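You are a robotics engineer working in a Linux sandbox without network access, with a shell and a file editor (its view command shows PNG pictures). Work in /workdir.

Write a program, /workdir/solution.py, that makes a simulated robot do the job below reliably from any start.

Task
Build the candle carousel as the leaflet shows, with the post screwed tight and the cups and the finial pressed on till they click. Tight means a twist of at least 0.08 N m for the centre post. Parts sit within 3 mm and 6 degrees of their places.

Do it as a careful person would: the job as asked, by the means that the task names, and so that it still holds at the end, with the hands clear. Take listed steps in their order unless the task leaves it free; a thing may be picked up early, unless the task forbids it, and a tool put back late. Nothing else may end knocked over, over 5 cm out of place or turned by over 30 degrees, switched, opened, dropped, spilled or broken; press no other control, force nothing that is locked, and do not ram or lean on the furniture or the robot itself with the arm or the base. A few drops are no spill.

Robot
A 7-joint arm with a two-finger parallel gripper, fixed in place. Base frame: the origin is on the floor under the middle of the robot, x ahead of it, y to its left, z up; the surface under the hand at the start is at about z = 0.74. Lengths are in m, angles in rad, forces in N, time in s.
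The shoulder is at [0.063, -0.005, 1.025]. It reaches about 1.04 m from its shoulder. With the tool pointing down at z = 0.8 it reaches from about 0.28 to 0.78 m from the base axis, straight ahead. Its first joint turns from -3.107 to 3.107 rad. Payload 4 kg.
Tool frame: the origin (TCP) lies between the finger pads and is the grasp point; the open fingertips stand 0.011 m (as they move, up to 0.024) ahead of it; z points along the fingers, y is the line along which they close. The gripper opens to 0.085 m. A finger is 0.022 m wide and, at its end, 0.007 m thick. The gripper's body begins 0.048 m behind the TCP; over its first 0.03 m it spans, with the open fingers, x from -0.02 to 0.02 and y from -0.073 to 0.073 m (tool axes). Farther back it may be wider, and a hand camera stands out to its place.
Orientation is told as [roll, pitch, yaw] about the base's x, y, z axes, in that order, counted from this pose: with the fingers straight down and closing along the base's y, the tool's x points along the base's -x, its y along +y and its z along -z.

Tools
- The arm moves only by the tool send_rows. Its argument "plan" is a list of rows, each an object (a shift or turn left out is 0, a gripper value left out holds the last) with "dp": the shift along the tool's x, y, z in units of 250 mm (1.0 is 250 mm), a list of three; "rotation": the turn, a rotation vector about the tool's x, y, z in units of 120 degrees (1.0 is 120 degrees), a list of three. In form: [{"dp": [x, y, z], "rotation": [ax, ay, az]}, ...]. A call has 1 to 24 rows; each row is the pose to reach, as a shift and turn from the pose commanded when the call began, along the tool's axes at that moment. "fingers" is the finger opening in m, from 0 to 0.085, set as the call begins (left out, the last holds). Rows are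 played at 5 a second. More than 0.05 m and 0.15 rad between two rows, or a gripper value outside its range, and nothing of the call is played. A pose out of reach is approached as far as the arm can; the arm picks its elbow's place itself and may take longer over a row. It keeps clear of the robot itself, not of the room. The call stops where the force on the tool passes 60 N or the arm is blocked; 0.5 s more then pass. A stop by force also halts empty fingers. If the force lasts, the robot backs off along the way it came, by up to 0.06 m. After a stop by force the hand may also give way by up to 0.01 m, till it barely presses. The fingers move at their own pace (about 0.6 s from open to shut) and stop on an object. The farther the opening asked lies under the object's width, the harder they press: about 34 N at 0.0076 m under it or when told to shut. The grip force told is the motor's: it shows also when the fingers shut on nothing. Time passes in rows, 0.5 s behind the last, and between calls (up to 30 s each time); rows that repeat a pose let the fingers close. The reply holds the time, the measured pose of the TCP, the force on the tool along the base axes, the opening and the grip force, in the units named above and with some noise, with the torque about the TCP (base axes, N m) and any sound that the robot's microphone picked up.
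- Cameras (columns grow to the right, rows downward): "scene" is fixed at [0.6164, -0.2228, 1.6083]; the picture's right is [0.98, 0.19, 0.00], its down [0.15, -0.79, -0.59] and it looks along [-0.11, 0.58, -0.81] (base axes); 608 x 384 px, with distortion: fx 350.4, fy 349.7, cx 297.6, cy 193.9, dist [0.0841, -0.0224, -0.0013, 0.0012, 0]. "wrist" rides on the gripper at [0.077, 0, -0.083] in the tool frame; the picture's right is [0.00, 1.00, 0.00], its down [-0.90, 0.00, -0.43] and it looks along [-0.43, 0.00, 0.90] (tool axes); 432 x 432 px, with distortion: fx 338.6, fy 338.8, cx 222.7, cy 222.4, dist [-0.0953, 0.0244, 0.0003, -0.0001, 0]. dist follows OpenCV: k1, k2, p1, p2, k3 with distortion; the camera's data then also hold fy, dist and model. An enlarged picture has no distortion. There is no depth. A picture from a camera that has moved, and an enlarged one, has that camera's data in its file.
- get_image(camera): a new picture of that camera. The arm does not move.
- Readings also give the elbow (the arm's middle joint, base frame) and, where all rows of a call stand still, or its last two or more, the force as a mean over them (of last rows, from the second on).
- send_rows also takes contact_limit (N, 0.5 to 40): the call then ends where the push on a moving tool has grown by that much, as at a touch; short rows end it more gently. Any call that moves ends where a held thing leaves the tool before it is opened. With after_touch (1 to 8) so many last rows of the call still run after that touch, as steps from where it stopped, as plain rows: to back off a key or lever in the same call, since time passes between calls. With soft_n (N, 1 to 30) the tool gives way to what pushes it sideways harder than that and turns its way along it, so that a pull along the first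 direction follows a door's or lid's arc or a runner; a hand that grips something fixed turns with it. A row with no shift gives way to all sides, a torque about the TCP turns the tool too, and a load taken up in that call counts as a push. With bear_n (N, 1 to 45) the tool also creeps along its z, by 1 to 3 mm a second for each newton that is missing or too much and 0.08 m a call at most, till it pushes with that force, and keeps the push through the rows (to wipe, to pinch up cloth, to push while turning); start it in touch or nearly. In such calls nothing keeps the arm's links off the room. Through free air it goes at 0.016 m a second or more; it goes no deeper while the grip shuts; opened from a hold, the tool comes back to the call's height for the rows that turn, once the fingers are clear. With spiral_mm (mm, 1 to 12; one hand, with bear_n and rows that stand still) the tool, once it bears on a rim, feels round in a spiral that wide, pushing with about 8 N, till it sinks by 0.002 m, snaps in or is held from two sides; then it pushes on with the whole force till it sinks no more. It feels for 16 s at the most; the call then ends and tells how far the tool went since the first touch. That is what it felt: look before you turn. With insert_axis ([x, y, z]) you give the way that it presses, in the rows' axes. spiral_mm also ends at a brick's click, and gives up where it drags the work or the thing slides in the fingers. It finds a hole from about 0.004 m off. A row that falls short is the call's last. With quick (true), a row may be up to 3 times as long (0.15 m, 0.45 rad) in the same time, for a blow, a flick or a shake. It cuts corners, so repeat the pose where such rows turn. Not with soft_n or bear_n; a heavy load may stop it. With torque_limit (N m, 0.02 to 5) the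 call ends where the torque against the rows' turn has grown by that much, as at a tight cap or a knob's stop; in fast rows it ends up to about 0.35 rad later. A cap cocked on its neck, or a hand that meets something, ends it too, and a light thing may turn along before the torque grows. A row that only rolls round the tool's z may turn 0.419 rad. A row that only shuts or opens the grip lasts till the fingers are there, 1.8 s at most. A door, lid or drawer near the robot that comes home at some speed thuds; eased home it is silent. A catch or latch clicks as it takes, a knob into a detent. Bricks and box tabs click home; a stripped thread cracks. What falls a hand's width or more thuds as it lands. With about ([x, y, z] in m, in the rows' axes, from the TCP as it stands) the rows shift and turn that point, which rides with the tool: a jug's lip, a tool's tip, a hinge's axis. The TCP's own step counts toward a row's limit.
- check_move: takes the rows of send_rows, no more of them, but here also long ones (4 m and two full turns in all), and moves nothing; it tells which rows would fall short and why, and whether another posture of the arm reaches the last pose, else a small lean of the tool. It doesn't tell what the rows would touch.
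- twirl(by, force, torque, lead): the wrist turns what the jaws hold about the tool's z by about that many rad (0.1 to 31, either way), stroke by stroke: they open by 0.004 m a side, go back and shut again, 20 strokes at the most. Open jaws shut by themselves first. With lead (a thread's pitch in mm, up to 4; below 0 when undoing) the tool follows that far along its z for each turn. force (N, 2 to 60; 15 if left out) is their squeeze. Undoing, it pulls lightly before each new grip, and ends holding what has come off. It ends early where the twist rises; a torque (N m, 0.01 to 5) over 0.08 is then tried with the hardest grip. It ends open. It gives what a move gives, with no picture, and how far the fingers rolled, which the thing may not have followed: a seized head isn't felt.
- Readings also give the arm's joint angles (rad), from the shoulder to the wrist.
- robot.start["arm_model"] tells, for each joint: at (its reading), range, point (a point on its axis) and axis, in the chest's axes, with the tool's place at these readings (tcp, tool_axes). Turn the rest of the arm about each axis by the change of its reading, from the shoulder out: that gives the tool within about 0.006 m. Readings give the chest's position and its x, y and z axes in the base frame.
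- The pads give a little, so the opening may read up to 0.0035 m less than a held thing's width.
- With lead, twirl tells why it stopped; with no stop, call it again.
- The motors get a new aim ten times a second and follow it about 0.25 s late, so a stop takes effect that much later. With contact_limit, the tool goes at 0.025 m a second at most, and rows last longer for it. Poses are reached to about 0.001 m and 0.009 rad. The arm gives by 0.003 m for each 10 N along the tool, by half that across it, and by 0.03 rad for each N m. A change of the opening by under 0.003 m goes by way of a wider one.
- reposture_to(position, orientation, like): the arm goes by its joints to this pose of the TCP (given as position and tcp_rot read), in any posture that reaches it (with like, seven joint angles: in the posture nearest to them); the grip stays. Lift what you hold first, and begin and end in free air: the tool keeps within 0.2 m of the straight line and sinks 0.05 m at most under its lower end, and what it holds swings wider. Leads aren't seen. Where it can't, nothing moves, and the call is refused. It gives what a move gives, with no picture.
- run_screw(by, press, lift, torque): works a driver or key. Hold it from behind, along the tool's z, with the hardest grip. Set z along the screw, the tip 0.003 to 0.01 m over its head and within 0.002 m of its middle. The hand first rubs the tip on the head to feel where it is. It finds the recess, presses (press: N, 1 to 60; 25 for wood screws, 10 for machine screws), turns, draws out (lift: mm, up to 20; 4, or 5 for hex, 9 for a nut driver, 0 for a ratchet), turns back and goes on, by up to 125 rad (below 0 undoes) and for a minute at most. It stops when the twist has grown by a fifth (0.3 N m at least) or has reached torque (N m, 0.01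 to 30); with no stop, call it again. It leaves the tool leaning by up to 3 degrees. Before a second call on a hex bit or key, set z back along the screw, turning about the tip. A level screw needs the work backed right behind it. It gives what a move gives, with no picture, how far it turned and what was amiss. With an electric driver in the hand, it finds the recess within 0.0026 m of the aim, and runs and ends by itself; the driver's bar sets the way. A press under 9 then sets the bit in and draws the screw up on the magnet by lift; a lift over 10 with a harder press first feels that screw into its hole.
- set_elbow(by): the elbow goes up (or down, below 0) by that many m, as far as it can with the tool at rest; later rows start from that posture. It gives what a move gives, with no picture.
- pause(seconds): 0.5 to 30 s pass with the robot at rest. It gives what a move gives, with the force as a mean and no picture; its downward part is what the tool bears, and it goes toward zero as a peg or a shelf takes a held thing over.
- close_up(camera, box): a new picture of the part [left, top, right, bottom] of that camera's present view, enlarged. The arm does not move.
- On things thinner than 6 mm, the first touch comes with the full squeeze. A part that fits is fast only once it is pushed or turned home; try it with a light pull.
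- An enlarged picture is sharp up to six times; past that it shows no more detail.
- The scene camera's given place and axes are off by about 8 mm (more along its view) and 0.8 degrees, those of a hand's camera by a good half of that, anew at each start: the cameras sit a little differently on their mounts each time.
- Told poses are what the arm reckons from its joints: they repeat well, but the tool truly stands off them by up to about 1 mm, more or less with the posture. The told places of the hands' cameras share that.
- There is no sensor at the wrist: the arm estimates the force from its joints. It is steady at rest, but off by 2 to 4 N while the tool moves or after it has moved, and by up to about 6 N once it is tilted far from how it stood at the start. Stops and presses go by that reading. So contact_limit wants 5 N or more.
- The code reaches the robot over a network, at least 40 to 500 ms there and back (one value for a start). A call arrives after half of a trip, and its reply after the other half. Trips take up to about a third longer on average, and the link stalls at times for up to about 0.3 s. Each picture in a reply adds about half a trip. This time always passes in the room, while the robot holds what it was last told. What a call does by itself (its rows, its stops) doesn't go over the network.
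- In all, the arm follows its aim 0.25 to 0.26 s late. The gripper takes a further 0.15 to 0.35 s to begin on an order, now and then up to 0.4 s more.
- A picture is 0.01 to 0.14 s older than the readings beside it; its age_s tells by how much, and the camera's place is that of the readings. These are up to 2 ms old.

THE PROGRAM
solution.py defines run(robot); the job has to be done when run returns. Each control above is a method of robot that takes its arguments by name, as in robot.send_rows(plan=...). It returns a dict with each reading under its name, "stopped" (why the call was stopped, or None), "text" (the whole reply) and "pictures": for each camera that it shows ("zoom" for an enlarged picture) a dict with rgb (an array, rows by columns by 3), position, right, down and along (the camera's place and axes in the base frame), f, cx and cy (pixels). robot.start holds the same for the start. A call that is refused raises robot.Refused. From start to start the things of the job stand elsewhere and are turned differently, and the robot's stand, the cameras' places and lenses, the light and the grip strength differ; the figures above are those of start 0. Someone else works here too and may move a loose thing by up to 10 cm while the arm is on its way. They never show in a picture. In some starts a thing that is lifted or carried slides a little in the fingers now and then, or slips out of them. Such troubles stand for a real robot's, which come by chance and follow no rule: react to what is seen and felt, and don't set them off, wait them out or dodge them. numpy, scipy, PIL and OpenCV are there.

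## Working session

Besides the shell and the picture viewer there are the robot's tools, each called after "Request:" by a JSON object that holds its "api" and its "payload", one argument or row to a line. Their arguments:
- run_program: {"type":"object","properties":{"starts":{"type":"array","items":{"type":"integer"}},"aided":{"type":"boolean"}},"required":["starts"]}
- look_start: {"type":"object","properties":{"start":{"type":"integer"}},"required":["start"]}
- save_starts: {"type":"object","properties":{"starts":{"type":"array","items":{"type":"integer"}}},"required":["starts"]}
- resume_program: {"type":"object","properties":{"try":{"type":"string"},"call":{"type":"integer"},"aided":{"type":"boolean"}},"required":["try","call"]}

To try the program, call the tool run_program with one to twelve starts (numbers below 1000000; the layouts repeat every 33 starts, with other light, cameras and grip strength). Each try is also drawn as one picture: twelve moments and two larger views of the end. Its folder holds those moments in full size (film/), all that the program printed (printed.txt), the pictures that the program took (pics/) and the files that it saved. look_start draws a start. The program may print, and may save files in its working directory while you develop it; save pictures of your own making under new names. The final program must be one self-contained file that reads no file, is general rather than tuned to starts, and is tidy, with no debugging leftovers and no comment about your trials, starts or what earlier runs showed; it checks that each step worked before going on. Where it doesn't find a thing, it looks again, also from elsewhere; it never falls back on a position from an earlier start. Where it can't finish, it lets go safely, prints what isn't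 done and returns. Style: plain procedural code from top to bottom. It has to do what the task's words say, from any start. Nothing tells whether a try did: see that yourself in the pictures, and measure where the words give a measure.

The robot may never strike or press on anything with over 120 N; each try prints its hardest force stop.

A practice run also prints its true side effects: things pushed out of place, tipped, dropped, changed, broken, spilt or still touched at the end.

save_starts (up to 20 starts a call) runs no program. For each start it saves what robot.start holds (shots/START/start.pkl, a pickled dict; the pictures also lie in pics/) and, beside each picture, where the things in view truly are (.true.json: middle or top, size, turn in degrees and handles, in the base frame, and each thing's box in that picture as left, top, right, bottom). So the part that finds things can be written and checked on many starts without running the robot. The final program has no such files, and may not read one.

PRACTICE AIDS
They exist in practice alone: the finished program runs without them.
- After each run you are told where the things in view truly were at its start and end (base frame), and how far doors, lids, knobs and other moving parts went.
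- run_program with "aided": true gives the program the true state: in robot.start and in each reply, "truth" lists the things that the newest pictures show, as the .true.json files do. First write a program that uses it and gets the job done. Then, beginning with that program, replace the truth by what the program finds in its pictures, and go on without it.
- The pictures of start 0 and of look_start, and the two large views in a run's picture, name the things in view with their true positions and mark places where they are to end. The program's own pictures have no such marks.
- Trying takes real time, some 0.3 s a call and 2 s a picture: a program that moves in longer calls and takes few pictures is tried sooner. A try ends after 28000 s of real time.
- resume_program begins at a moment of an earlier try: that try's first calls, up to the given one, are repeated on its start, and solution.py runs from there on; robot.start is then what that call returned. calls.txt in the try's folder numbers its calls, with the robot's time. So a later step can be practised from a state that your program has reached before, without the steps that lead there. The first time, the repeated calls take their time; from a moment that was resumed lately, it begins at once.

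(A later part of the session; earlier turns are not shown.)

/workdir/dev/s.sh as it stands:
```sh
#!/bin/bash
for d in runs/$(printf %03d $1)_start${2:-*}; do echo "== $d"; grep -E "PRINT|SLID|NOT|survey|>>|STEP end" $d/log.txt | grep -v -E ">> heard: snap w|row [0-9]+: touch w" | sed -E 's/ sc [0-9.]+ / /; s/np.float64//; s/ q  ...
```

Request:
{"api": "run_program", "payload": {
  "starts": [6,15,13,1,18,10],
  "aided": true
}}

```text
start 6: the program ran to its end; ended at 536 s after 277 calls; force stops 0; side effects: none; picture: runs/015_start6/film.png
truly, at the start (base frame, m): carousel foot middle [0.394, 0.069, 0.754], turned 50.0 degrees; tealight middle [0.604, -0.037, 0.749], turned -150.0 degrees; tealight middle [0.611, 0.078, 0.749], turned 19.0 degrees; tealight middle [0.637, 0.208, 0.749], turned -148.0 degrees; carousel fan middle [0.564, -0.39, 0.783], turned -85.0 degrees; hanging drop middle [0.337, -0.11, 0.777], turned -83.0 degrees; hanging drop middle [0.343, -0.154, 0.777], turned -83.0 degrees; hanging drop middle [0.348, -0.2, 0.778], turned -83.0 degrees; brass cup middle [0.592, 0.407, 0.752], turned -161.0 degrees; brass cup middle [0.393, 0.257, 0.752], turned 132.0 degrees; brass cup middle [0.301, 0.327, 0.752], turned 110.0 degrees; centre post middle [0.567, -0.234, 0.822], turned -85.0 degrees; flame finial middle [0.642, -0.117, 0.758], turned -7.0 degrees; drop block middle [0.343, -0.154, 0.757], turned -83.0 degrees; leaflet middle [0.813, 0.066, 0.873], turned -88.0 degrees
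truly, at the end (base frame, m): carousel foot middle [0.394, 0.069, 0.754], turned 50.0 degrees; tealight middle [0.351, 0.104, 0.781], turned 139.0 degrees; tealight middle [0.384, 0.014, 0.781], turned 11.0 degrees; tealight middle [0.447, 0.088, 0.781], turned -129.0 degrees; carousel fan middle [0.379, 0.063, 0.898], turned -70.0 degrees; hanging drop middle [0.313, 0.039, 0.87], turned 12.0 degrees; hanging drop middle [0.459, 0.013, 0.869], turned -106.0 degrees; hanging drop middle [0.41, 0.153, 0.87], turned -77.0 degrees; brass cup middle [0.384, 0.013, 0.768], turned -126.0 degrees; brass cup middle [0.351, 0.105, 0.768], turned 77.0 degrees; brass cup middle [0.446, 0.087, 0.768], turned -156.0 degrees; centre post middle [0.394, 0.069, 0.826], turned -75.0 degrees; flame finial middle [0.394, 0.068, 0.93], turned -3.0 degrees; drop block middle [0.342, -0.154, 0.757], turned -83.0 degrees; leaflet middle [0.813, 0.066, 0.873], turned -88.0 degrees; peg board middle [0.574, -0.329, 0.76], turned -85.0 degrees
the tealight is not where it was

start 15: the program ran to its end; ended at 468 s after 208 calls; force stops 0; side effects: cr fan is still touched; picture: runs/015_start15/film.png
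truly, at the start (base frame, m): carousel foot middle [0.279, 0.48, 0.754], turned -101.0 degrees; tealight middle [0.454, 0.331, 0.749], turned 88.0 degrees; tealight middle [0.361, 0.628, 0.749], turned -133.0 degrees; tealight middle [0.26, 0.789, 0.749], turned -40.0 degrees; carousel fan middle [0.718, 0.262, 0.783], turned -51.0 degrees; hanging drop middle [0.542, 0.228, 0.777], turned -46.0 degrees; hanging drop middle [0.573, 0.195, 0.777], turned -46.0 degrees; hanging drop middle [0.604, 0.162, 0.778], turned -46.0 degrees; brass cup middle [0.507, 0.474, 0.752], turned 93.0 degrees; brass cup middle [0.455, 0.548, 0.752], turned -26.0 degrees; brass cup middle [0.328, 0.747, 0.752], turned 145.0 degrees; centre post middle [0.633, 0.393, 0.822], turned -51.0 degrees; flame finial middle [0.527, 0.279, 0.758], turned 146.0 degrees; drop block middle [0.573, 0.195, 0.757], turned -46.0 degrees; peg board middle [0.692, 0.318, 0.76], turned -51.0 degrees
truly, at the end (base frame, m): carousel foot middle [0.279, 0.48, 0.754], turned -101.0 degrees; tealight middle [0.261, 0.533, 0.781], turned 32.0 degrees; tealight middle [0.334, 0.468, 0.781], turned -6.0 degrees; carousel fan middle [0.285, 0.466, 0.982], turned 23.0 degrees; hanging drop middle [0.542, 0.228, 0.777], turned -46.0 degrees; hanging drop middle [0.573, 0.195, 0.777], turned -46.0 degrees; hanging drop middle [0.604, 0.162, 0.778], turned -46.0 degrees; brass cup middle [0.261, 0.533, 0.768], turned 126.0 degrees; brass cup middle [0.334, 0.469, 0.768], turned 179.0 degrees; centre post middle [0.279, 0.48, 0.826], turned -48.0 degrees; flame finial middle [0.527, 0.279, 0.758], turned 146.0 degrees; leaflet middle [0.636, 0.644, 0.873], turned -47.0 degrees
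the fan does not go in

start 13: the program ran to its end; ended at 534 s after 268 calls; force stops 0; side effects: none; picture: runs/015_start13/film.png
truly, at the start (base frame, m): carousel foot middle [0.377, -0.072, 0.754], turned -4.0 degrees; tealight middle [0.429, 0.162, 0.749], turned 154.0 degrees; tealight middle [0.649, -0.014, 0.749], turned 11.0 degrees; tealight middle [0.587, 0.189, 0.749], turned 49.0 degrees; carousel fan middle [0.568, -0.383, 0.783], turned -94.0 degrees; hanging drop middle [0.367, -0.228, 0.777], turned -117.0 degrees; hanging drop middle [0.346, -0.268, 0.777], turned -117.0 degrees; hanging drop middle [0.325, -0.308, 0.778], turned -117.0 degrees; brass cup middle [0.581, 0.0, 0.752], turned 109.0 degrees; brass cup middle [0.397, 0.3, 0.752], turned 5.0 degrees; brass cup middle [0.506, 0.142, 0.752], turned 157.0 degrees; centre post middle [0.594, -0.229, 0.822], turned -94.0 degrees; flame finial middle [0.497, -0.212, 0.758], turned 9.0 degrees; leaflet middle [0.802, -0.032, 0.873], turned -86.0 degrees; wooden lid middle [0.838, 0.32, 0.819], turned -96.0 degrees; candle middle [0.838, 0.32, 0.78], turned -96.0 degrees
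truly, at the end (base frame, m): carousel foot middle [0.377, -0.071, 0.754], turned -4.0 degrees; tealight middle [0.382, -0.015, 0.781], turned -165.0 degrees; tealight middle [0.424, -0.102, 0.781], turned 67.0 degrees; tealight middle [0.327, -0.096, 0.781], turned 0.0 degrees; carousel fan middle [0.365, -0.063, 0.898], turned -124.0 degrees; hanging drop middle [0.371, -0.157, 0.87], turned 149.0 degrees; hanging drop middle [0.455, -0.034, 0.869], turned -31.0 degrees; hanging drop middle [0.306, -0.022, 0.87], turned -16.0 degrees; brass cup middle [0.423, -0.103, 0.768], turned 134.0 degrees; brass cup middle [0.381, -0.016, 0.768], turned 15.0 degrees; brass cup middle [0.327, -0.096, 0.768], turned -162.0 degrees; centre post middle [0.377, -0.071, 0.826], turned -80.0 degrees; flame finial middle [0.378, -0.071, 0.93], turned 21.0 degrees; drop block middle [0.346, -0.268, 0.757], turned -116.0 degrees; leaflet middle [0.802, -0.032, 0.873], turned -86.0 degrees; peg board middle [0.587, -0.324, 0.76], turned -94.0 degrees

start 1: the program ran to its end; ended at 552 s after 269 calls; force stops 0; side effects: none; picture: runs/015_start1/film.png
truly, at the start (base frame, m): carousel foot middle [0.557, 0.446, 0.754], turned -44.0 degrees; tealight middle [0.472, 0.581, 0.749], turned 56.0 degrees; tealight middle [0.208, 0.682, 0.749], turned -39.0 degrees; tealight middle [0.355, 0.626, 0.749], turned 64.0 degrees; carousel fan middle [0.775, 0.253, 0.783], turned -46.0 degrees; hanging drop middle [0.499, 0.266, 0.777], turned -23.0 degrees; hanging drop middle [0.541, 0.248, 0.777], turned -23.0 degrees; hanging drop middle [0.583, 0.23, 0.778], turned -23.0 degrees; brass cup middle [0.211, 0.571, 0.752], turned 86.0 degrees; brass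 cup middle [0.34, 0.367, 0.752], turned -23.0 degrees; brass cup middle [0.249, 0.462, 0.752], turned 97.0 degrees; centre post middle [0.679, 0.376, 0.822], turned -46.0 degrees; flame finial middle [0.547, 0.099, 0.758], turned -170.0 degrees
truly, at the end (base frame, m): carousel foot middle [0.557, 0.446, 0.754], turned -44.0 degrees; tealight middle [0.502, 0.459, 0.781], turned -4.0 degrees; tealight middle [0.573, 0.392, 0.781], turned 8.0 degrees; tealight middle [0.596, 0.486, 0.781], turned 80.0 degrees; carousel fan middle [0.546, 0.435, 0.898], turned -44.0 degrees; hanging drop middle [0.497, 0.384, 0.87], turned -52.0 degrees; hanging drop middle [0.641, 0.425, 0.87], turned -52.0 degrees; hanging drop middle [0.533, 0.529, 0.869], turned 69.0 degrees; brass cup middle [0.503, 0.459, 0.768], turned 101.0 degrees; brass cup middle [0.596, 0.486, 0.768], turned -22.0 degrees; brass cup middle [0.573, 0.392, 0.768], turned 144.0 degrees; centre post middle [0.557, 0.446, 0.826], turned -39.0 degrees; flame finial middle [0.557, 0.446, 0.93], turned -170.0 degrees; leaflet middle [0.721, 0.598, 0.873], turned -47.0 degrees; peg board middle [0.744, 0.306, 0.76], turned -46.0 degrees; drop block middle [0.541, 0.248, 0.757], turned -23.0 degrees

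start 18: the program ran to its end; ended at 547 s after 303 calls; force stops 0; side effects: none; picture: runs/015_start18/film.png
truly, at the start (base frame, m): carousel foot middle [0.45, 0.382, 0.754], turned -54.0 degrees; tealight middle [0.319, 0.537, 0.749], turned -15.0 degrees; tealight middle [0.29, 0.265, 0.749], turned -59.0 degrees; tealight middle [0.256, 0.629, 0.749], turned -145.0 degrees; carousel fan middle [0.685, 0.108, 0.783], turned -49.0 degrees; hanging drop middle [0.48, 0.216, 0.777], turned -50.0 degrees; hanging drop middle [0.509, 0.181, 0.777], turned -50.0 degrees; hanging drop middle [0.538, 0.146, 0.778], turned -50.0 degrees; brass cup middle [0.144, 0.62, 0.752], turned -149.0 degrees; brass cup middle [0.218, 0.569, 0.752], turned 78.0 degrees; brass cup middle [0.388, 0.747, 0.752], turned -4.0 degrees; centre post middle [0.594, 0.235, 0.822], turned -49.0 degrees; flame finial middle [0.49, 0.09, 0.758], turned 58.0 degrees; drop block middle [0.509, 0.182, 0.757], turned -50.0 degrees; peg board middle [0.657, 0.163, 0.76], turned -49.0 degrees
truly, at the end (base frame, m): carousel foot middle [0.45, 0.382, 0.754], turned -54.0 degrees; tealight middle [0.495, 0.415, 0.781], turned 51.0 degrees; tealight middle [0.456, 0.327, 0.781], turned -67.0 degrees; tealight middle [0.399, 0.405, 0.781], turned 146.0 degrees; carousel fan middle [0.438, 0.373, 0.898], turned -54.0 degrees; hanging drop middle [0.528, 0.348, 0.87], turned -59.0 degrees; hanging drop middle [0.441, 0.467, 0.869], turned -44.0 degrees; hanging drop middle [0.381, 0.332, 0.87], turned 31.0 degrees; brass cup middle [0.399, 0.405, 0.768], turned -128.0 degrees; brass cup middle [0.495, 0.415, 0.768], turned 39.0 degrees; brass cup middle [0.456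, 0.326, 0.768], turned 77.0 degrees; centre post middle [0.45, 0.382, 0.826], turned -52.0 degrees; flame finial middle [0.45, 0.383, 0.93], turned 34.0 degrees; leaflet middle [0.621, 0.541, 0.873], turned -51.0 degrees; drop block middle [0.509, 0.181, 0.757], turned -50.0 degrees; peg board middle [0.656, 0.163, 0.76], turned -49.0 degrees
no tealight is to be seen

start 10: the program ran to its end; ended at 588 s after 261 calls; force stops 0; side effects: none; picture: runs/015_start10/film.png
truly, at the start (base frame, m): carousel foot middle [0.374, -0.037, 0.754], turned 7.0 degrees; tealight middle [0.338, 0.223, 0.749], turned 130.0 degrees; tealight middle [0.484, -0.176, 0.749], turned -99.0 degrees; tealight middle [0.618, 0.034, 0.749], turned -52.0 degrees; carousel fan middle [0.6, -0.304, 0.783], turned -91.0 degrees; hanging drop middle [0.409, -0.191, 0.777], turned -105.0 degrees; hanging drop middle [0.397, -0.234, 0.777], turned -105.0 degrees; hanging drop middle [0.385, -0.278, 0.778], turned -105.0 degrees; brass cup middle [0.694, 0.214, 0.752], turned -3.0 degrees; brass cup middle [0.523, -0.073, 0.752], turned 123.0 degrees; brass cup middle [0.586, 0.106, 0.752], turned 81.0 degrees; centre post middle [0.617, -0.149, 0.822], turned -91.0 degrees; flame finial middle [0.465, -0.396, 0.758], turned 24.0 degrees; drop block middle [0.397, -0.234, 0.757], turned -105.0 degrees; peg board middle [0.616, -0.244, 0.76], turned -91.0 degrees
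truly, at the end (base frame, m): carousel foot middle [0.374, -0.036, 0.754], turned 7.0 degrees; tealight middle [0.367, 0.02, 0.781], turned 167.0 degrees; tealight middle [0.425, -0.058, 0.781], turned -137.0 degrees; tealight middle [0.329, -0.069, 0.781], turned -45.0 degrees; carousel fan middle [0.36, -0.031, 0.898], turned -113.0 degrees; hanging drop middle [0.443, 0.016, 0.87], turned -38.0 degrees; hanging drop middle [0.294, -0.003, 0.87], turned -53.0 degrees; brass cup middle [0.329, -0.07, 0.768], turned -72.0 degrees; brass cup middle [0.425, -0.059, 0.768], turned 70.0 degrees; brass cup middle [0.367, 0.019, 0.768], turned 73.0 degrees; centre post middle [0.374, -0.036, 0.826], turned -89.0 degrees; flame finial middle [0.374, -0.037, 0.93], turned 16.0 degrees; drop block middle [0.397, -0.234, 0.757], turned -105.0 degrees; peg board middle [0.615, -0.244, 0.76], turned -91.0 degrees; leaflet middle [0.811, -0.102, 0.873], turned -88.0 degrees
```

```bash
cd /workdir; sed -i 's/survey|>>|lens|/survey|>>|/' dev/s.sh; bash dev/s.sh 15
```

```text
== runs/015_start1
[12 c7] survey 0.0175 1.2409 leaflet (array([0.65, 0.53, 0.74]), (0.767944870877505)) missing []
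[131 c41]   >> fingers rolled: 14.835 | strokes: 6 w 0.0192 g 0.1000
[204 c42]   >> fingers rolled: 10.681 | strokes: 7 | stopped: the twist at the wrist rose to the torque asked for w 0.0192 g 0.0000
[249 c68]   NOT SEATED?
[448 c198]   SLID [-0.65  0.23 28.63] [-0.01 -0.   -1.  ]
[477 c215]   SLID [-20.26  -0.91  75.16] [ 0.3   0.02 -0.96]
[506 c236]   SLID [-0.14  0.02 75.02] [-0.  0. -1.]
[536 c257]   SLID [-20.49   0.1   74.63] [ 0.29  0.   -0.96]
[551 c268] STEP end 0 cpu 34.6968
== runs/015_start10
[14 c7] survey -0.5980 0.7332 leaflet (array([ 0.71, -0.09,  0.74]), (0.0)) missing []
[65 c30]   SLID [ -0.57  -0.75 107.03] [-0.    0.01 -1.  ]
[136 c34]   >> fingers rolled: 17.977 | strokes: 6 w 0.0192 g 0.0000
[186 c35]   >> fingers rolled: 6.65 | strokes: 5 | stopped: the twist at the wrist rose to the torque asked for w 0.0192 g 0.1000
[217 c50]   SLID [-0.59 -0.22 31.25] [ 0. -0. -1.]
[306 c96]   SLID [ 0.33 -0.19 31.18] [ 0. -0. -1.]
[465 c191]   SLID [-1.15 -0.21 30.38] [-0.03  0.   -1.  ]
[498 c208]   SLID [-0.29 -1.94 75.31] [ 0.    0.03 -1.  ]
[533 c229]   SLID [ 0.04  0.   77.12] [-0.03 -0.01 -1.  ]
[569 c250]   SLID [-1.12  0.57 75.65] [-0.   -0.02 -1.  ]
[586 c260] STEP end 0 cpu 32.4880
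== runs/015_start13
[14 c8] survey -1.0165 0.3911 leaflet (array([ 0.7 , -0.04,  0.74]), (0.06981317007977318)) missing []
[59 c31]   SLID [ -0.28  -0.12 107.34] [-0. -0. -1.]
[127 c36]   >> fingers rolled: 14.661 | strokes: 6 w 0.0189 g 0.2000
[189 c37]   >> fingers rolled: 10.105 | strokes: 6 | stopped: the twist at the wrist rose to the torque asked for w 0.0189 g 0.0000
[425 c195]   SLID [-0.92  0.03 29.85] [-0.03 -0.01 -1.  ]
[456 c213]   SLID [ 0.2  -1.53 75.42] [-0.    0.03 -1.  ]
[488 c235]   SLID [-0.81 -0.67 75.32] [-0.01  0.01 -1.  ]
[517 c255]   SLID [-0.97  0.32 75.75] [-0.01 -0.01 -1.  ]
[533 c267] STEP end 0 cpu 33.2949
== runs/015_start15
[12 c7] survey 0.0000 1.5543 leaflet (array([0.57, 0.58, 0.74]), (0.767944870877505)) missing []
[133 c40]   >> fingers rolled: 14.312 | strokes: 6 w 0.0187 g 0.0000
[196 c41]   >> fingers rolled: 10.559 | strokes: 6 | stopped: the twist at the wrist rose to the torque asked for w 0.0187 g 0.0000
[466 c206] PRINT the fan does not go in
== runs/015_start18
[13 c8] survey 0.0949 1.5971 leaflet (array([0.54, 0.48, 0.74]), (0.6632251157578453)) missing ['drop']
[24 c16] survey 0.0949 1.5971 leaflet (array([0.38, 0.32, 0.74]), (0.06981317007977318)) missing ['foot', 'post', 'cup', 'drop']
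[38 c26] survey 0.0949 1.5971 leaflet (array([0.55, 0.47, 0.74]), (0.6632251157578453)) missing ['tealight']
[82 c50]   SLID [ -0.39   0.43 106.63] [-0.01 -0.   -1.  ]
[150 c54]   >> fingers rolled: 17.802 | strokes: 6 w 0.0187 g 0.0000
[200 c55]   >> fingers rolled: 7.156 | strokes: 5 | stopped: the twist at the wrist rose to the torque asked for w 0.0187 g 0.1000
[293 c117]   SLID [-11.98   0.19  32.29] [ 0.46 -0.01 -0.89]
[354 c163] PRINT no tealight is to be seen
[364 c171] survey 0.0949 1.5971 leaflet (array([0.54, 0.49, 0.74]), (0.6981317007977318)) missing ['drop']
[377 c179] survey 0.0949 1.5971 leaflet (array([0.3 , 0.45, 0.74]), (0.6283185307179586)) missing []
[446 c225]   SLID [-0.77  0.11 29.17] [-0.02  0.   -1.  ]
[476 c245]   SLID [-0.82 -0.38 75.83] [-0.01  0.01 -1.  ]
[507 c269]   SLID [-0.12 -1.99 75.05] [-0.01  0.04 -1.  ]
[536 c293]   SLID [-0.33 -0.46 75.13] [-0.    0.01 -1.  ]
[547 c302] STEP end 0 cpu 50.1074
== runs/015_start6
[12 c7] survey -0.8298 0.7442 leaflet (array([0.72, 0.06, 0.74]), (0.0)) missing []
[123 c36]   >> fingers rolled: 14.312 | strokes: 6 w 0.0191 g 0.1000
[194 c37]   >> fingers rolled: 10.559 | strokes: 7 | stopped: the twist at the wrist rose to the torque asked for w 0.0191 g 0.1000
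[360 c149] PRINT the tealight is not where it was
[371 c157] survey -0.8298 0.7442 leaflet (array([0.72, 0.05, 0.74]), (0.0)) missing []
[439 c205]   SLID [-1.3   0.   29.15] [-0.01 -0.01 -1.  ]
[466 c223]   SLID [-1.24 -1.06 76.22] [ 0.    0.02 -1.  ]
[498 c247]   SLID [-0.53 -0.1  75.29] [-0.01  0.   -1.  ]
[524 c267]   SLID [-1.28 -0.09 75.28] [-0.  0. -1.]
[536 c276] STEP end 0 cpu 35.0235
```

```bash
cd /workdir; wc -l dev/src/*; cat dev/src/1_head.py dev/src/2_vision.py
```

```text
  192 dev/src/1_head.py
  405 dev/src/2_vision.py
  204 dev/src/3_motion.py
  103 dev/src/4_survey.py
  421 dev/src/5_build.py
 1325 total
"""Build the candle carousel: post, three cups, three tealights, fan, finial, three drops.

The hand camera surveys the table and is calibrated on the carousel's foot. Each part is found by
its colour, measured by fitting its outline, measured again in the hand, put in its place under a
force limit, and looked at once more when the fingers are clear.
"""
import cv2
import numpy as np
from scipy.ndimage import gaussian_filter1d
from scipy.optimize import least_squares
from scipy.spatial.transform import Rotation

TABLE = 0.74
UP = np.array([0.0, 0.0, 1.0])
THIRD = 2 * np.pi / 3

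SHOULDER = np.array([0.06, 0.0, 1.025])
UPPER_ARM, FOREARM, HAND_LENGTH = 0.4208, 0.3143, 0.3095
REACH = 0.72
WIDE_OPEN = 0.085
WRIST_DRUMS = np.array([[(0, -0.2), (0.038, -0.104)], [(0, -0.36), (0.047, -0.15)]])
FINGERS_DOWN = np.diag([-1.0, 1.0, -1.0])
LENS = np.array([0.077, 0.0, -0.083])
LENS_AXES = Rotation.from_euler('zy', (np.pi / 2, -0.445)).as_matrix()

# Turned shapes as (radius, height) in mm, from the bottom round to the top.
PROFILES = {
    'foot': [(86, 0), (86, 13), (84, 15), (0, 15)],
    'stud': [(3, 15), (3, 25.2), (2, 28), (0, 28)],
    'peg': [(3.95, 15), (3.95, 23), (3, 24), (0, 24)],
    'post': [(0, 0), (12.6, 0), (12.6, 26), (6, 32), (6, 114), (2, 118), (2, 138), (1.2, 140), (0, 140)],
    'cup': [(0, 0), (13, 0), (13, 13.5), (22.47, 13.5), (22.47, 24), (20.27, 24)],
    'tealight': [(0, 0), (19, 0), (19, 18), (0, 18)],
    'wax': [(18.37, 17.8), (0, 17.8)],
    'fan': [(8, 9), (8, 36), (3, 36), (3, 43), (2, 44), (0, 44)],
    'ring': [(4.4, 6), (8, 6), (8, 10), (4.4, 10), (4.4, 6)],
    'finial': [(0, 0), (9, 0), (10, 10), (9.6, 16.8), (6.4, 26.2), (0.8, 36), (0, 36)],
    'drop': [(0, 0), (0.7, 0), (3, 9), (3.5, 16), (3.5, 44), (7.17, 48), (7.17, 59), (4, 63), (0, 63)],
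    'head': [(3.5, 28), (3.5, 44), (7.17, 48), (7.17, 59), (4, 63), (0, 63)],
}
BLADE = np.array([(10, 2.7, 9), (62.1, 19.4, 15.9), (68.1, -0.2, 8), (62, -19.8, 0.2), (10, -2.8, 7)]) / 1000
PEG_CIRCLE, RING_CIRCLE = 0.056, 0.086

# count: pieces in the kit; width: across the grip; gape: finger opening round the part;
# tips: height of the fingertips on the part; stock: its height over the table as it is supplied;
# seat: its height when built in; travel: its way from first touch down to the seat.
PARTS = {
    'foot': dict(count=1, colour='white', radius=0.086, height=0.028, stock=0.0),
    'fan': dict(count=1, colour='brass', radius=0.094, height=0.044, stock=0.0205,
                width=0.016, gape=0.034, tips=0.016, seat=0.1355, travel=0.0205),
    'post': dict(count=1, colour='brass', radius=0.013, height=0.140, stock=0.012,
                 width=0.012, gape=0.034, tips=0.081, seat=0.016, travel=0.012),
    'cup': dict(count=3, colour='brass', radius=0.0225, height=0.024, stock=0.0,
                width=0.045, gape=0.060, tips=0.009, seat=0.016, travel=0.008),
    'tealight': dict(count=3, colour='red', radius=0.019, height=0.018, stock=0.0,
                     width=0.038, gape=0.053, tips=0.009, seat=0.032, travel=0.008),
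    'drop': dict(count=3, colour='teal', radius=0.007, height=0.063, stock=0.006,
                 width=0.0144, gape=0.030, tips=0.0505, seat=0.098, travel=0.0475),
    'finial': dict(count=1, colour='orange', radius=0.010, height=0.036, stock=0.0,
                   width=0.0196, gape=0.036, tips=0.004, seat=0.1715, travel=0.008),
}

# All that is known at the moment: readings, the commanded pose, the camera's error, the things.
world = {}


# ---------------------------------------------------------------- geometry

def turn(vector):
    return Rotation.from_rotvec(vector).as_matrix()


def turn_vector(matrix):
    return Rotation.from_matrix(matrix).as_rotvec()


def unit(vector):
    return vector / (np.linalg.norm(vector, axis=-1, keepdims=True) + 1e-15)


def wrap(angle, period=2 * np.pi):
    return (angle + period / 2) % period - period / 2


def level(angle):
    return np.array([np.cos(angle), np.sin(angle), 0.0])


def bearing(p):
    return np.arctan2(p[1] - SHOULDER[1], p[0] - SHOULDER[0])


def apart(p, q):
    return np.hypot(p[0] - q[0], p[1] - q[1])


def yaw_of(R):
    return np.arctan2(R[1, 0] - R[0, 1], R[0, 0] + R[1, 1])


def slant_of(R):
    return np.arccos(np.clip(R[2, 2], -1, 1))


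def shortest_turn(a, b):
    """The least rotation that takes direction a to direction b."""
    axis = np.cross(a, b)
    return turn(unit(axis) * np.arctan2(np.linalg.norm(axis), a @ b))


def hand_axes(heading, tilt):
    """Tool axes with the camera's side toward heading, and the fingers tilted toward that side."""
    return turn(UP * (heading + np.pi)) @ FINGERS_DOWN @ turn([0, tilt, 0])


def heading_of(R):
    return np.arctan2(R[1, 1], R[0, 1]) + np.pi / 2


def new_thing(kind, p, R=np.eye(3)):
    return dict(kind=kind, p=np.array(p, float), R=np.array(R))


def middle_of(thing):
    return thing['p'] + thing['R'][:, 2] * PARTS[thing['kind']]['height'] / 2


def size_of(kind):
    """Radius of a ball round the part's middle that holds it."""
    return np.hypot(PARTS[kind]['radius'], PARTS[kind]['height'] / 2)


def solids(shape):
    """The turned solids of a shape, as (profile, offset)."""
    names = [(shape, np.zeros(3))]
    if shape == 'foot':
        names += [('stud', np.zeros(3))] + [('peg', PEG_CIRCLE * level(k * THIRD)) for k in range(3)]
    if shape == 'fan':
        names += [('ring', RING_CIRCLE * level(k * THIRD)) for k in range(3)]
    return [(np.array(PROFILES[name]) / 1000, offset) for name, offset in names]


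def plates(shape):
    return [BLADE @ turn(UP * (k + 0.5) * THIRD / 2).T for k in range(6)] if shape == 'fan' else []


def circle(radius, height, count):
    angles = np.arange(count) * 2 * np.pi / count
    return np.c_[radius * np.cos(angles), radius * np.sin(angles), np.full(count, height)]


def line(a, b, step):
    count = max(1, int(np.linalg.norm(b - a) / step))
    return a + (b - a) * (np.arange(count)[:, None] + 0.5) / count


def skin(kind):
    """Points on a part's surface, in its own frame."""
    if kind not in world['skins']:
        points = [line(a, b, 0.01) for plate in plates(kind) for a, b in zip(plate, plate[1:])] + plates(kind)
        for profile, offset in solids(kind):
            for a, b in zip(profile, profile[1:]):
                for radius, height in np.linspace(a, b, 1 + int(np.linalg.norm(b - a) / 0.012), endpoint=False):
                    points.append(circle(radius, height, 4 + int(radius * 500)) + offset)
        world['skins'][kind] = np.vstack(points)
    return world['skins'][kind]


def surface(thing):
    return skin(thing['kind']) @ thing['R'].T + thing['p']


def fingertip(opening):
    """How far the fingertips stand ahead of the TCP."""
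    return 0.011 + 0.93 * (np.sqrt(0.05715 ** 2 - (opening / 2 - 0.005) ** 2) - 0.043)


def hand_boxes(opening):
    """The half of the hand on the tool's +y side, as boxes (low corner, high corner)."""
    half, tip = opening / 2, fingertip(opening)
    return np.array([
        [(-0.011, half, tip - 0.038), (0.011, half + 0.0075, tip)],
        [(-0.008, half, tip - 0.038), (0.008, half + 0.014, tip - 0.006)],
        [(-0.014, half, tip - 0.056), (0.014, half + 0.033, tip - 0.038)],
        [(-0.019, half / 2, -0.085), (0.019, 0.063 + half / 4, tip - 0.056)],
        [(-0.014, -0.042, -0.105), (0.014, 0.042, -0.048)],
        [(-0.054, -0.017, -0.122), (-0.030, 0.017, -0.084)],
        [(0.066, -0.014, -0.118), (0.100, 0.014, -0.082)],
        [(0.030, -0.006, -0.128), (0.070, 0.006, -0.104)],
        [(0.030, -0.047, -0.166), (0.079, 0.047, -0.140)]])


# ---------------------------------------------------------------- pictures

def corrected(view):
    """Sets a hand camera view's true place from its told place and the calibration."""
    p, R = view['told']
    view['p'], view['R'] = p + R @ world['lens error'][:3], R @ turn(world['lens error'][3:])
    return view


def make_view(picture):
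    u, _, vt = np.linalg.svd(np.column_stack([picture['right'], picture['down'], picture['along']]))
    p, R = np.array(picture['position']), u @ vt
    rgb = picture['rgb'].astype(np.float32)
    return dict(told=(p, R), p=p, R=R, f=picture['f'], centre=np.array([picture['cx'], picture['cy']]),
                rgb=rgb, colours=colours(rgb))


def colours(rgb):
    """A mask for each material, by the ratios of red and blue to green."""
    smooth = cv2.GaussianBlur(rgb, (0, 0), 0.7) + 4
    red, blue = np.log(smooth[..., 0] / smooth[..., 1]), np.log(smooth[..., 2] / smooth[..., 1])
    table = (blue - red > 0.16) & (blue > 0.05) & (red > -0.4)
    table_light = np.median(smooth[..., 1][table]) if table.sum() > 500 else 80
    grey = (np.abs(red - 0.03) < 0.11) & (blue > -0.22) & (blue < 0.08) & ~table
    return dict(table=table,
                white=grey & (smooth[..., 1] > 1.35 * table_light),
                brass=(blue < -0.36) & (red < -0.75 * blue),
                orange=(blue < -0.3) & (red > 0.3) & (red > 0.1 - 0.26 * blue) & (red < 0.1 - blue),
                red=(red > 0.42) & (blue > -0.4 * red),
                teal=(red < -0.3) & (blue < -0.33 * red),
                wood=(red > 0.13) & (blue < -0.06) & (blue > -1.6 * red))


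def project(view, points):
    local = (points - view['p']) @ view['R']
    return view['centre'] + view['f'] * local[..., :2] / np.maximum(local[..., 2:], 0.005)


def back_project(view, pixel, z):
    ray = view['R'] @ np.r_[(pixel - view['centre']) / view['f'], 1]
    return view['p'] + ray * (z - view['p'][2]) / min(ray[2], -0.05)


def pixel_size(view, point):
    return max((point - view['p']) @ view['R'][:, 2], 0.03) / view['f']


def paint(view, bodies):
    """Mask of convex bodies, each given by its corners."""
    mask = np.zeros(view['rgb'].shape[:2], np.uint8)
    for corners in bodies:
        pixels = np.clip(project(view, corners), -3000, 3000)
        cv2.fillConvexPoly(mask, cv2.convexHull(np.round(pixels * 16).astype(np.int32)), 1, shift=4)
    return mask


def grow(mask, pixels):
    size = 2 * int(pixels) + 1
    return cv2.dilate(mask.astype(np.uint8), cv2.getStructuringElement(cv2.MORPH_ELLIPSE, (size, size))) > 0


def box_corners(box):
    return np.array([[x, y, z] for x in box[:, 0] for y in box[:, 1] for z in box[:, 2]])


def tool_pose(view):
    """The tool's pose when a hand camera picture was taken."""
    p, R = view['told']
    return p - R @ LENS_AXES.T @ LENS, R @ LENS_AXES.T


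def hand_view(picture, opening):
    view = corrected(make_view(picture))
    p, R = tool_pose(view)
    fingers = [box_corners(box) * (1, side, 1) @ R.T + p for box in hand_boxes(opening)[:3] for side in (1, -1)]
    view.update(tool=(p, R), opening=opening, fingers=grow(paint(view, fingers), view['f'] / 80))
    return view


def look(point=None, radius=0.0):
    """A hand camera picture of the ball round a point, or of the camera's whole view."""
    box = [0, 0, 432, 432]
    p, R = world['p'], world['R']
    if point is not None:
        lens = world['first pictures']['wrist']
        aim = corrected(dict(told=(p + R @ LENS, R @ LENS_AXES), f=lens['f'],
                             centre=np.array([lens['cx'], lens['cy']])))
        half = np.clip(radius / pixel_size(aim, point), 36, 216)
        u, v = np.clip(project(aim, point), half, 432 - half)
        box = [int(u - half), int(v - half), int(u + half), int(v + half)]
    picture = world['robot'].close_up(camera='wrist', box=box)['pictures']['zoom']
    view = hand_view(picture, world['reading']['width'])
    world['p'], world['R'] = view['tool']
    world['reading error'] += 0.2 * (world['reading']['position'] - world['p'] - world['reading error'])
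    return view


def lookup(mask, pixels, outside=False):
    u, v = np.round(np.clip(pixels, -1, 5000)).astype(int).T
    inside = (u >= 0) & (v >= 0) & (u < mask.shape[1]) & (v < mask.shape[0])
    return np.where(inside, mask[v * inside, u * inside], outside).T


# ---------------------------------------------------------------- fitting outlines

def visible_shape(thing):
    """What shows of a thing: a tealight's tin mirrors the table, and the block hides a drop's stem."""
    if thing['kind'] == 'tealight':
        return 'wax'
    if thing['kind'] == 'drop' and thing['p'][2] < TABLE + 0.015 and slant_of(thing['R']) < 0.3:
        return 'head'
    return thing['kind']


def turned_edges(profile, eye, step):
    """Points and tangents on the creases and the contour of a turned solid that face the eye."""
    sides = np.diff(profile, axis=0)
    normals = unit(sides[:, ::-1] * (1, -1))
    distance, toward = np.hypot(eye[0], eye[1]), np.arctan2(eye[1], eye[0])
    edges = []
    for i, (radius, height) in enumerate(profile):
        if radius > 0:
            points = circle(radius, height, int(np.clip(2 * np.pi * radius / step, 6, 140)))
            outward = unit(points * (1, 1, 0))
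            sight = np.c_[((eye - points) * outward).sum(1), eye[2] - points[:, 2]]
            faces = normals[max(i - 1, 0):i + 1]
            facing = (sight @ faces.T > 0).sum(1)
            keep = facing >= 1 if faces[0] @ faces[-1] < 0.85 else facing == 1
            edges.append(np.c_[points, np.cross(UP, outward)][keep])
    for (radius, height), (widening, rise) in zip(profile, sides):
        offset = radius + widening / rise * (eye[2] - height) if rise > 0 else np.inf
        if abs(offset) < distance:
            for side in (1, -1):
                outward = level(toward + side * np.arccos(offset / distance))
                start, along = radius * outward + height * UP, widening * outward + rise * UP
                points = line(start, start + along, step * np.linalg.norm(eye - start) / distance)
                edges.append(np.c_[points, np.tile(unit(along), (len(points), 1))])
    return np.vstack(edges)


def hidden_by(shape, points, eye):
    """Which points the shape hides from the eye, all in the shape's frame."""
    rays = unit(eye - points)
    hidden = np.zeros(len(points), bool)
    steps = np.r_[np.geomspace(0.0004, 0.02, 20), np.arange(0.023, 0.2, 0.004)]
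    for profile, offset in solids(shape):
        along = (points - offset)[:, None] + rays[:, None] * steps[:, None]
        radius, height = np.hypot(along[..., 0], along[..., 1]), along[..., 2]
        inside = np.zeros(radius.shape, bool)
        for (r0, h0), (r1, h1) in zip(profile, profile[1:]):
            if h0 != h1:
                wall = r0 + (r1 - r0) * (height - h0) / (h1 - h0) - 1e-5 * np.sign(h1 - h0)
                inside ^= ((h0 > height) != (h1 > height)) & (radius < wall)
        hidden |= inside.any(1)
    for plate in plates(shape):
        normal = unit(np.cross(plate[1] - plate[0], plate[3] - plate[0]))
        reach = (plate[0] - points) @ normal / (rays @ normal + 1e-12)
        hit = points + rays * reach[:, None]
        sides = [np.cross(b - a, hit - a) @ normal > 0 for a, b in zip(plate, np.roll(plate, -1, 0))]
        hidden |= (reach > 0.003) & np.all(sides, 0)
    return hidden


def hidden_by_hand(view, points):
    p, R = view['tool']
    local, eye = (points - p) @ R, (view['p'] - p) @ R
    hidden = np.zeros(len(points), bool)
    for box in hand_boxes(view['opening'])[:4] + [(-0.001, 0.0003, -0.001), (0.001, 0.001, 0.001)]:
        for side in (1, -1):
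            cuts = (box[:, None] * (1, side, 1) - local) / (eye - local + 1e-12)
            hidden |= np.maximum(cuts.min(0).max(1), 0) < np.minimum(cuts.max(0).min(1), 1)
    return hidden


def visible_edges(thing, view, others):
    """Edge points and tangents of a thing that the view should show, in the thing's frame."""
    shape, p, R = visible_shape(thing), thing['p'], thing['R']
    eye, step = (view['p'] - p) @ R, 5 * pixel_size(view, middle_of(thing))
    edges = [turned_edges(profile, eye - offset, step) + np.r_[offset, 0, 0, 0] for profile, offset in solids(shape)]
    for plate in plates(shape):
        for a, b in zip(plate, plate[1:]):
            points = line(a, b, 2 * step)
            edges.append(np.c_[points, np.tile(unit(b - a), (len(points), 1))])
    edges = np.vstack(edges)
    points = edges[:, :3] @ R.T + p
    pixels = project(view, points)
    keep = ((pixels > 4) & (pixels < np.array(view['rgb'].shape[1::-1]) - 5)).all(1)
    keep &= ~hidden_by(shape, edges[:, :3], eye) & ~hidden_by_hand(view, points)
    for other in others:
        keep &= ~hidden_by(other['kind'], (points - other['p']) @ other['R'], (view['p'] - other['p']) @ other['R'])
    return edges[keep, :3], edges[keep, 3:]


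def nearest_edges(image, pixels, normals, reach):
    """Distance along each normal to the likeliest edge in the image, and a weight for it."""
    steps = np.arange(-reach - 2, reach + 2.1, 0.5)
    cuts = 0
    for aside in (-1.5, -0.5, 0.5, 1.5):
        at = (pixels + aside * normals[:, ::-1] * (1, -1))[:, None] + steps[:, None] * normals[:, None]
        cuts = cuts + cv2.remap(image, at.astype(np.float32), None, cv2.INTER_LINEAR, borderMode=cv2.BORDER_REPLICATE)
    slope = np.linalg.norm(np.atleast_3d(gaussian_filter1d(cuts / 2, 1.4, axis=1, order=1)), axis=2)
    peak = (slope > np.roll(slope, 1, 1)) & (slope >= np.roll(slope, -1, 1)) & (np.abs(steps) <= reach)
    merit = peak * slope / (slope + 8) * np.exp(-(steps / reach) ** 2)
    rows, best = np.arange(len(pixels)), np.clip(merit.argmax(1), 1, len(steps) - 2)
    before, top, after = slope[rows, best - 1], slope[rows, best], slope[rows, best + 1]
    found = (merit[rows, best] > 0) & (top > 2.5)
    distance = steps[best] + 0.25 * (before - after) / np.minimum(before - 2 * top + after, -1e-6)
    return distance * found, found * top / (top + 6)


def refine(thing, views, freedom, axes=np.eye(3), pivot=0.0, reach=0.003, others=()):
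    """Fits a thing's outline to the edges in the views.

    freedom: how far it may be off along and about the given axes, at the pivot's height on its axis.
    The result has 'match', the share of its outline that lies on edges, and 'spread', its covariance.
    """
    fit = dict(thing, match=0.0, spread=np.eye(6))
    anchor = thing['p'] + thing['R'][:, 2] * pivot
    whiten = np.kron(np.eye(2), axes.T) / np.array(freedom)[:, None]
    for share in (1, 1, 0.7, 0.5, 0.3, 0.15, 0, 0):
        centre = fit['p'] + fit['R'][:, 2] * pivot
        rows = [whiten]
        wanted = [-whiten @ np.r_[centre - anchor, turn_vector(fit['R'] @ thing['R'].T)]]
        on_edge = []
        for view in views:
            points, tangents = visible_edges(fit, view, others)
            if len(points) < 6:
                continue
            points, tangents = points @ fit['R'].T + fit['p'], tangents @ fit['R'].T
            pixels = project(view, points)
            normals = unit(project(view, points + 1e-5 * tangents) - pixels)[:, ::-1] * (-1, 1)
            span = np.clip(round(share * reach / pixel_size(view, middle_of(fit))), 2, 30)
            rgb = view['rgb']
            image = rgb[..., 0] - rgb[..., 1] if visible_shape(fit) == 'wax' else rgb
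            distance, weight = nearest_edges(image, pixels, normals, span)
            on_edge.append((weight > 0.35) & (np.abs(distance) < 1.3))
            weight = weight / np.sqrt(1 + (distance / (0.4 * span)) ** 2)
            shift = np.column_stack([((project(view, points + 1e-5 * d) - pixels) * normals).sum(1) / 1e-5
                                     for d in np.eye(3)])
            rows.append(np.c_[shift, np.cross(points - centre, shift)] * weight[:, None])
            wanted.append(distance * weight)
        if not on_edge:
            return dict(fit, match=0.0)
        rows, wanted = np.vstack(rows), np.concatenate(wanted)
        fit['spread'] = np.linalg.inv(rows.T @ rows)
        change = fit['spread'] @ rows.T @ wanted
        fit['R'] = turn(change[3:]) @ fit['R']
        fit['p'] = centre + change[:3] - fit['R'][:, 2] * pivot
        fit['match'] = np.concatenate(on_edge).mean()
    return fit


# ---------------------------------------------------------------- finding things

def silhouette(thing, view, shape=None):
    """Mask of a thing's coloured body; the post's steel needle is left out."""
    shape = shape or visible_shape(thing)
    bodies = plates(shape)
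    for profile, offset in solids(shape):
        profile = profile[profile[:, 1] < 0.12]
        bodies += [np.vstack([circle(*a, 20), circle(*b, 20)]) + offset for a, b in zip(profile, profile[1:])]
    return paint(view, [body @ thing['R'].T + thing['p'] for body in bodies])


def best_overlap(thing, view, evidence, reach):
    """Slides a thing's silhouette over a colour mask: the best score and the shift in pixels."""
    size = pixel_size(view, middle_of(thing))
    rim = int(np.clip(0.006 / size, 2, 12))
    half = int(min(1.4 * size_of(thing['kind']) / size, 330)) + rim
    corner = np.round(project(view, middle_of(thing))) - half
    patch = dict(view, centre=view['centre'] - corner, rgb=np.empty((2 * half + 1, 2 * half + 1, 0)))
    inside = silhouette(thing, patch) > 0
    border = grow(inside, rim) & ~inside
    kernel = inside / max(inside.sum(), 1) - 0.7 * border / max(border.sum(), 1)
    reach = int(reach) + 1
    move = np.c_[np.eye(2), reach - corner]
    window = cv2.warpAffine(evidence, move, (2 * (half + reach) + 1,) * 2, borderValue=0.4)
    _, score, _, at = cv2.minMaxLoc(cv2.matchTemplate(window, kernel.astype(np.float32), cv2.TM_CCORR))
    return score, np.array(at) - reach


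def colour_evidence(kind, view, known):
    """1 where the view has the kind's colour, 0 where not, 0.4 where something else is in the way."""
    evidence = view['colours'][PARTS[kind]['colour']].astype(np.float32)
    evidence[view['fingers']] = np.maximum(evidence[view['fingers']], 0.4)
    if world['leaflet'] is not None:
        evidence[paint(view, [leaflet_face(2, 2)]) > 0] = 0
    for other in known:
        if other['kind'] != 'foot':
            covered = grow(silhouette(other, view, other['kind']), 0.002 / pixel_size(view, other['p']) + 1)
            alike = {PARTS[kind]['colour'], PARTS[other['kind']]['colour']} <= {'brass', 'orange'}
            evidence[covered] = 0.4 if alike or other['kind'] == kind else np.maximum(evidence[covered], 0.4)
    return evidence


def slide_onto(thing, view, evidence, reach):
    """The thing, moved level to where its silhouette covers the evidence best."""
    for pixels in (reach, 5):
        score, shift = best_overlap(thing, view, evidence, pixels)
        middle = middle_of(thing)
        moved = back_project(view, project(view, middle) + shift, middle[2]) - middle
        thing = dict(thing, p=thing['p'] + moved, score=score)
        if score < 0.35:
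            break
    return thing


def standing_poses(kind):
    """The ways a part may stand, as (height over the table, axes)."""
    yaws = np.arange(12) * THIRD / 12 if kind == 'fan' else [0]
    return [(PARTS[kind]['stock'], turn(UP * yaw)) for yaw in yaws]


def peg_yaw(foot, view):
    """The foot's turn, from where the circle of its pegs is not white."""
    pixels = project(view, foot['p'] + circle(PEG_CIRCLE, 0.02, 360))
    dark = 1.0 * lookup(~view['colours']['white'] & ~view['fingers'], pixels)
    marks = dark + lookup(view['colours']['brass'], pixels)
    return np.radians(gaussian_filter1d(marks.reshape(3, 120).sum(0), 3, mode='wrap').argmax())


def find(kind, view, known=(), poses=None):
    """All the things of a kind that a view shows besides the known ones, the best first."""
    evidence = colour_evidence(kind, view, known)
    _, _, stats, centres = cv2.connectedComponentsWithStats(grow(evidence > 0.5, 2).astype(np.uint8))
    found = []
    for (_, _, wide, tall, area), centre in zip(stats[1:], centres[1:]):
        spot = back_project(view, centre, TABLE + 0.02)
        size = pixel_size(view, spot)
        if apart(spot, SHOULDER) > 1.05 or area * size ** 2 < 0.6 * PARTS[kind]['radius'] ** 2:
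            continue
        guesses = []
        for height, R in poses or standing_poses(kind):
            to_middle = R[:, 2] * PARTS[kind]['height'] / 2
            p = back_project(view, centre, TABLE + height + to_middle[2]) - to_middle
            guesses.append(slide_onto(new_thing(kind, p, R), view, evidence, min(max(wide, tall) / 2 + 4, 100)))
        guesses = sorted((g for g in guesses if g['score'] > 0.42), key=lambda g: -g['score'])[:3]
        if kind == 'foot':
            guesses = [dict(g, R=turn(UP * peg_yaw(g, view))) for g in guesses]
        fits = [refine(g, [view], [0.01, 0.01, 0.0005, 0.005, 0.005, 0.2], reach=max(0.003, size_of(kind) / 15),
                       others=known) for g in guesses]
        for fit in fits:
            fit['score'] = best_overlap(fit, view, evidence, 0)[0]
        fits = [fit for fit in fits if fit['score'] > 0.45 and fit['match'] > 0.45]
        found += sorted(fits, key=merit_of)[-1:]
    return sorted(found, key=merit_of, reverse=True)


def merit_of(fit):
    return fit['score'] + fit['match']


def leaflet_face(across, up):
    """A grid of points on the leaflet's sloping face."""
    foot, facing = world['leaflet']
    return np.array([foot + a * level(facing + np.pi / 2) + s * (0.134 * level(facing) + 0.265 * UP)
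                     for a in np.linspace(-0.225, 0.225, across) for s in np.linspace(0, 1, up)])


def table_grid():
    x, y = np.meshgrid(np.arange(-0.4, 1.2, 0.01), np.arange(-1.1, 1.1, 0.01))
    return np.dstack([x, y, np.full_like(x, TABLE)])


def table_map(views, colour):
    """For each table cell: how many views show it, and how many show it in that colour."""
    grid = table_grid()
    seen = [lookup(~view['fingers'], project(view, grid)) for view in views]
    hits = [lookup(view['colours'][colour] & ~view['fingers'], project(view, grid)) for view in views]
    return np.sum(seen, 0), np.sum(hits, 0)


def find_leaflet(views):
    """The middle of the leaflet's lower edge and the way it slopes: white, with table on three sides."""
    seen, white = table_map(views, 'white')
    white = (white / np.maximum(seen, 1)).astype(np.float32)
    table = (table_map(views, 'table')[1] > 0).astype(np.float32)
    offsets = np.dstack(np.meshgrid(*[np.arange(-30, 31) * 0.01] * 2))
    grid = table_grid()
    best, leaflet = 1.9, None
    for facing in np.radians(np.arange(-120, 120, 2)):
        back, aside = offsets @ level(facing)[:2], np.abs(offsets @ level(facing + np.pi / 2)[:2])
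        zones = [(white, (back > 0) & (back < 0.04) & (aside < 0.21)),
                 (table, (back < 0) & (back > -0.03) & (aside < 0.21)),
                 (table, (back > 0) & (back < 0.04) & (aside > 0.22) & (aside < 0.27))]
        score = sum(cv2.filter2D(mask, -1, zone.astype(np.float32) / zone.sum()) for mask, zone in zones)
        if score.max() > best:
            best, leaflet = score.max(), (grid.reshape(-1, 3)[score.argmax()], facing)
    return leaflet


def find_all(views):
    """The loose things that the views show, and the foot if it is not yet known."""
    found = []
    for kind, part in PARTS.items():
        wanted = part['count'] - sum(thing['kind'] == kind for thing in world['built'])
        fits = [fit for view in views for fit in find(kind, view, world['built'] + found)] if wanted else []
        kept = []
        for fit in sorted(fits, key=merit_of, reverse=True):
            if len(kept) < wanted and all(apart(fit['p'], other['p']) > 0.025 for other in kept):
                kept.append(fit)
        found += kept
    return found
```

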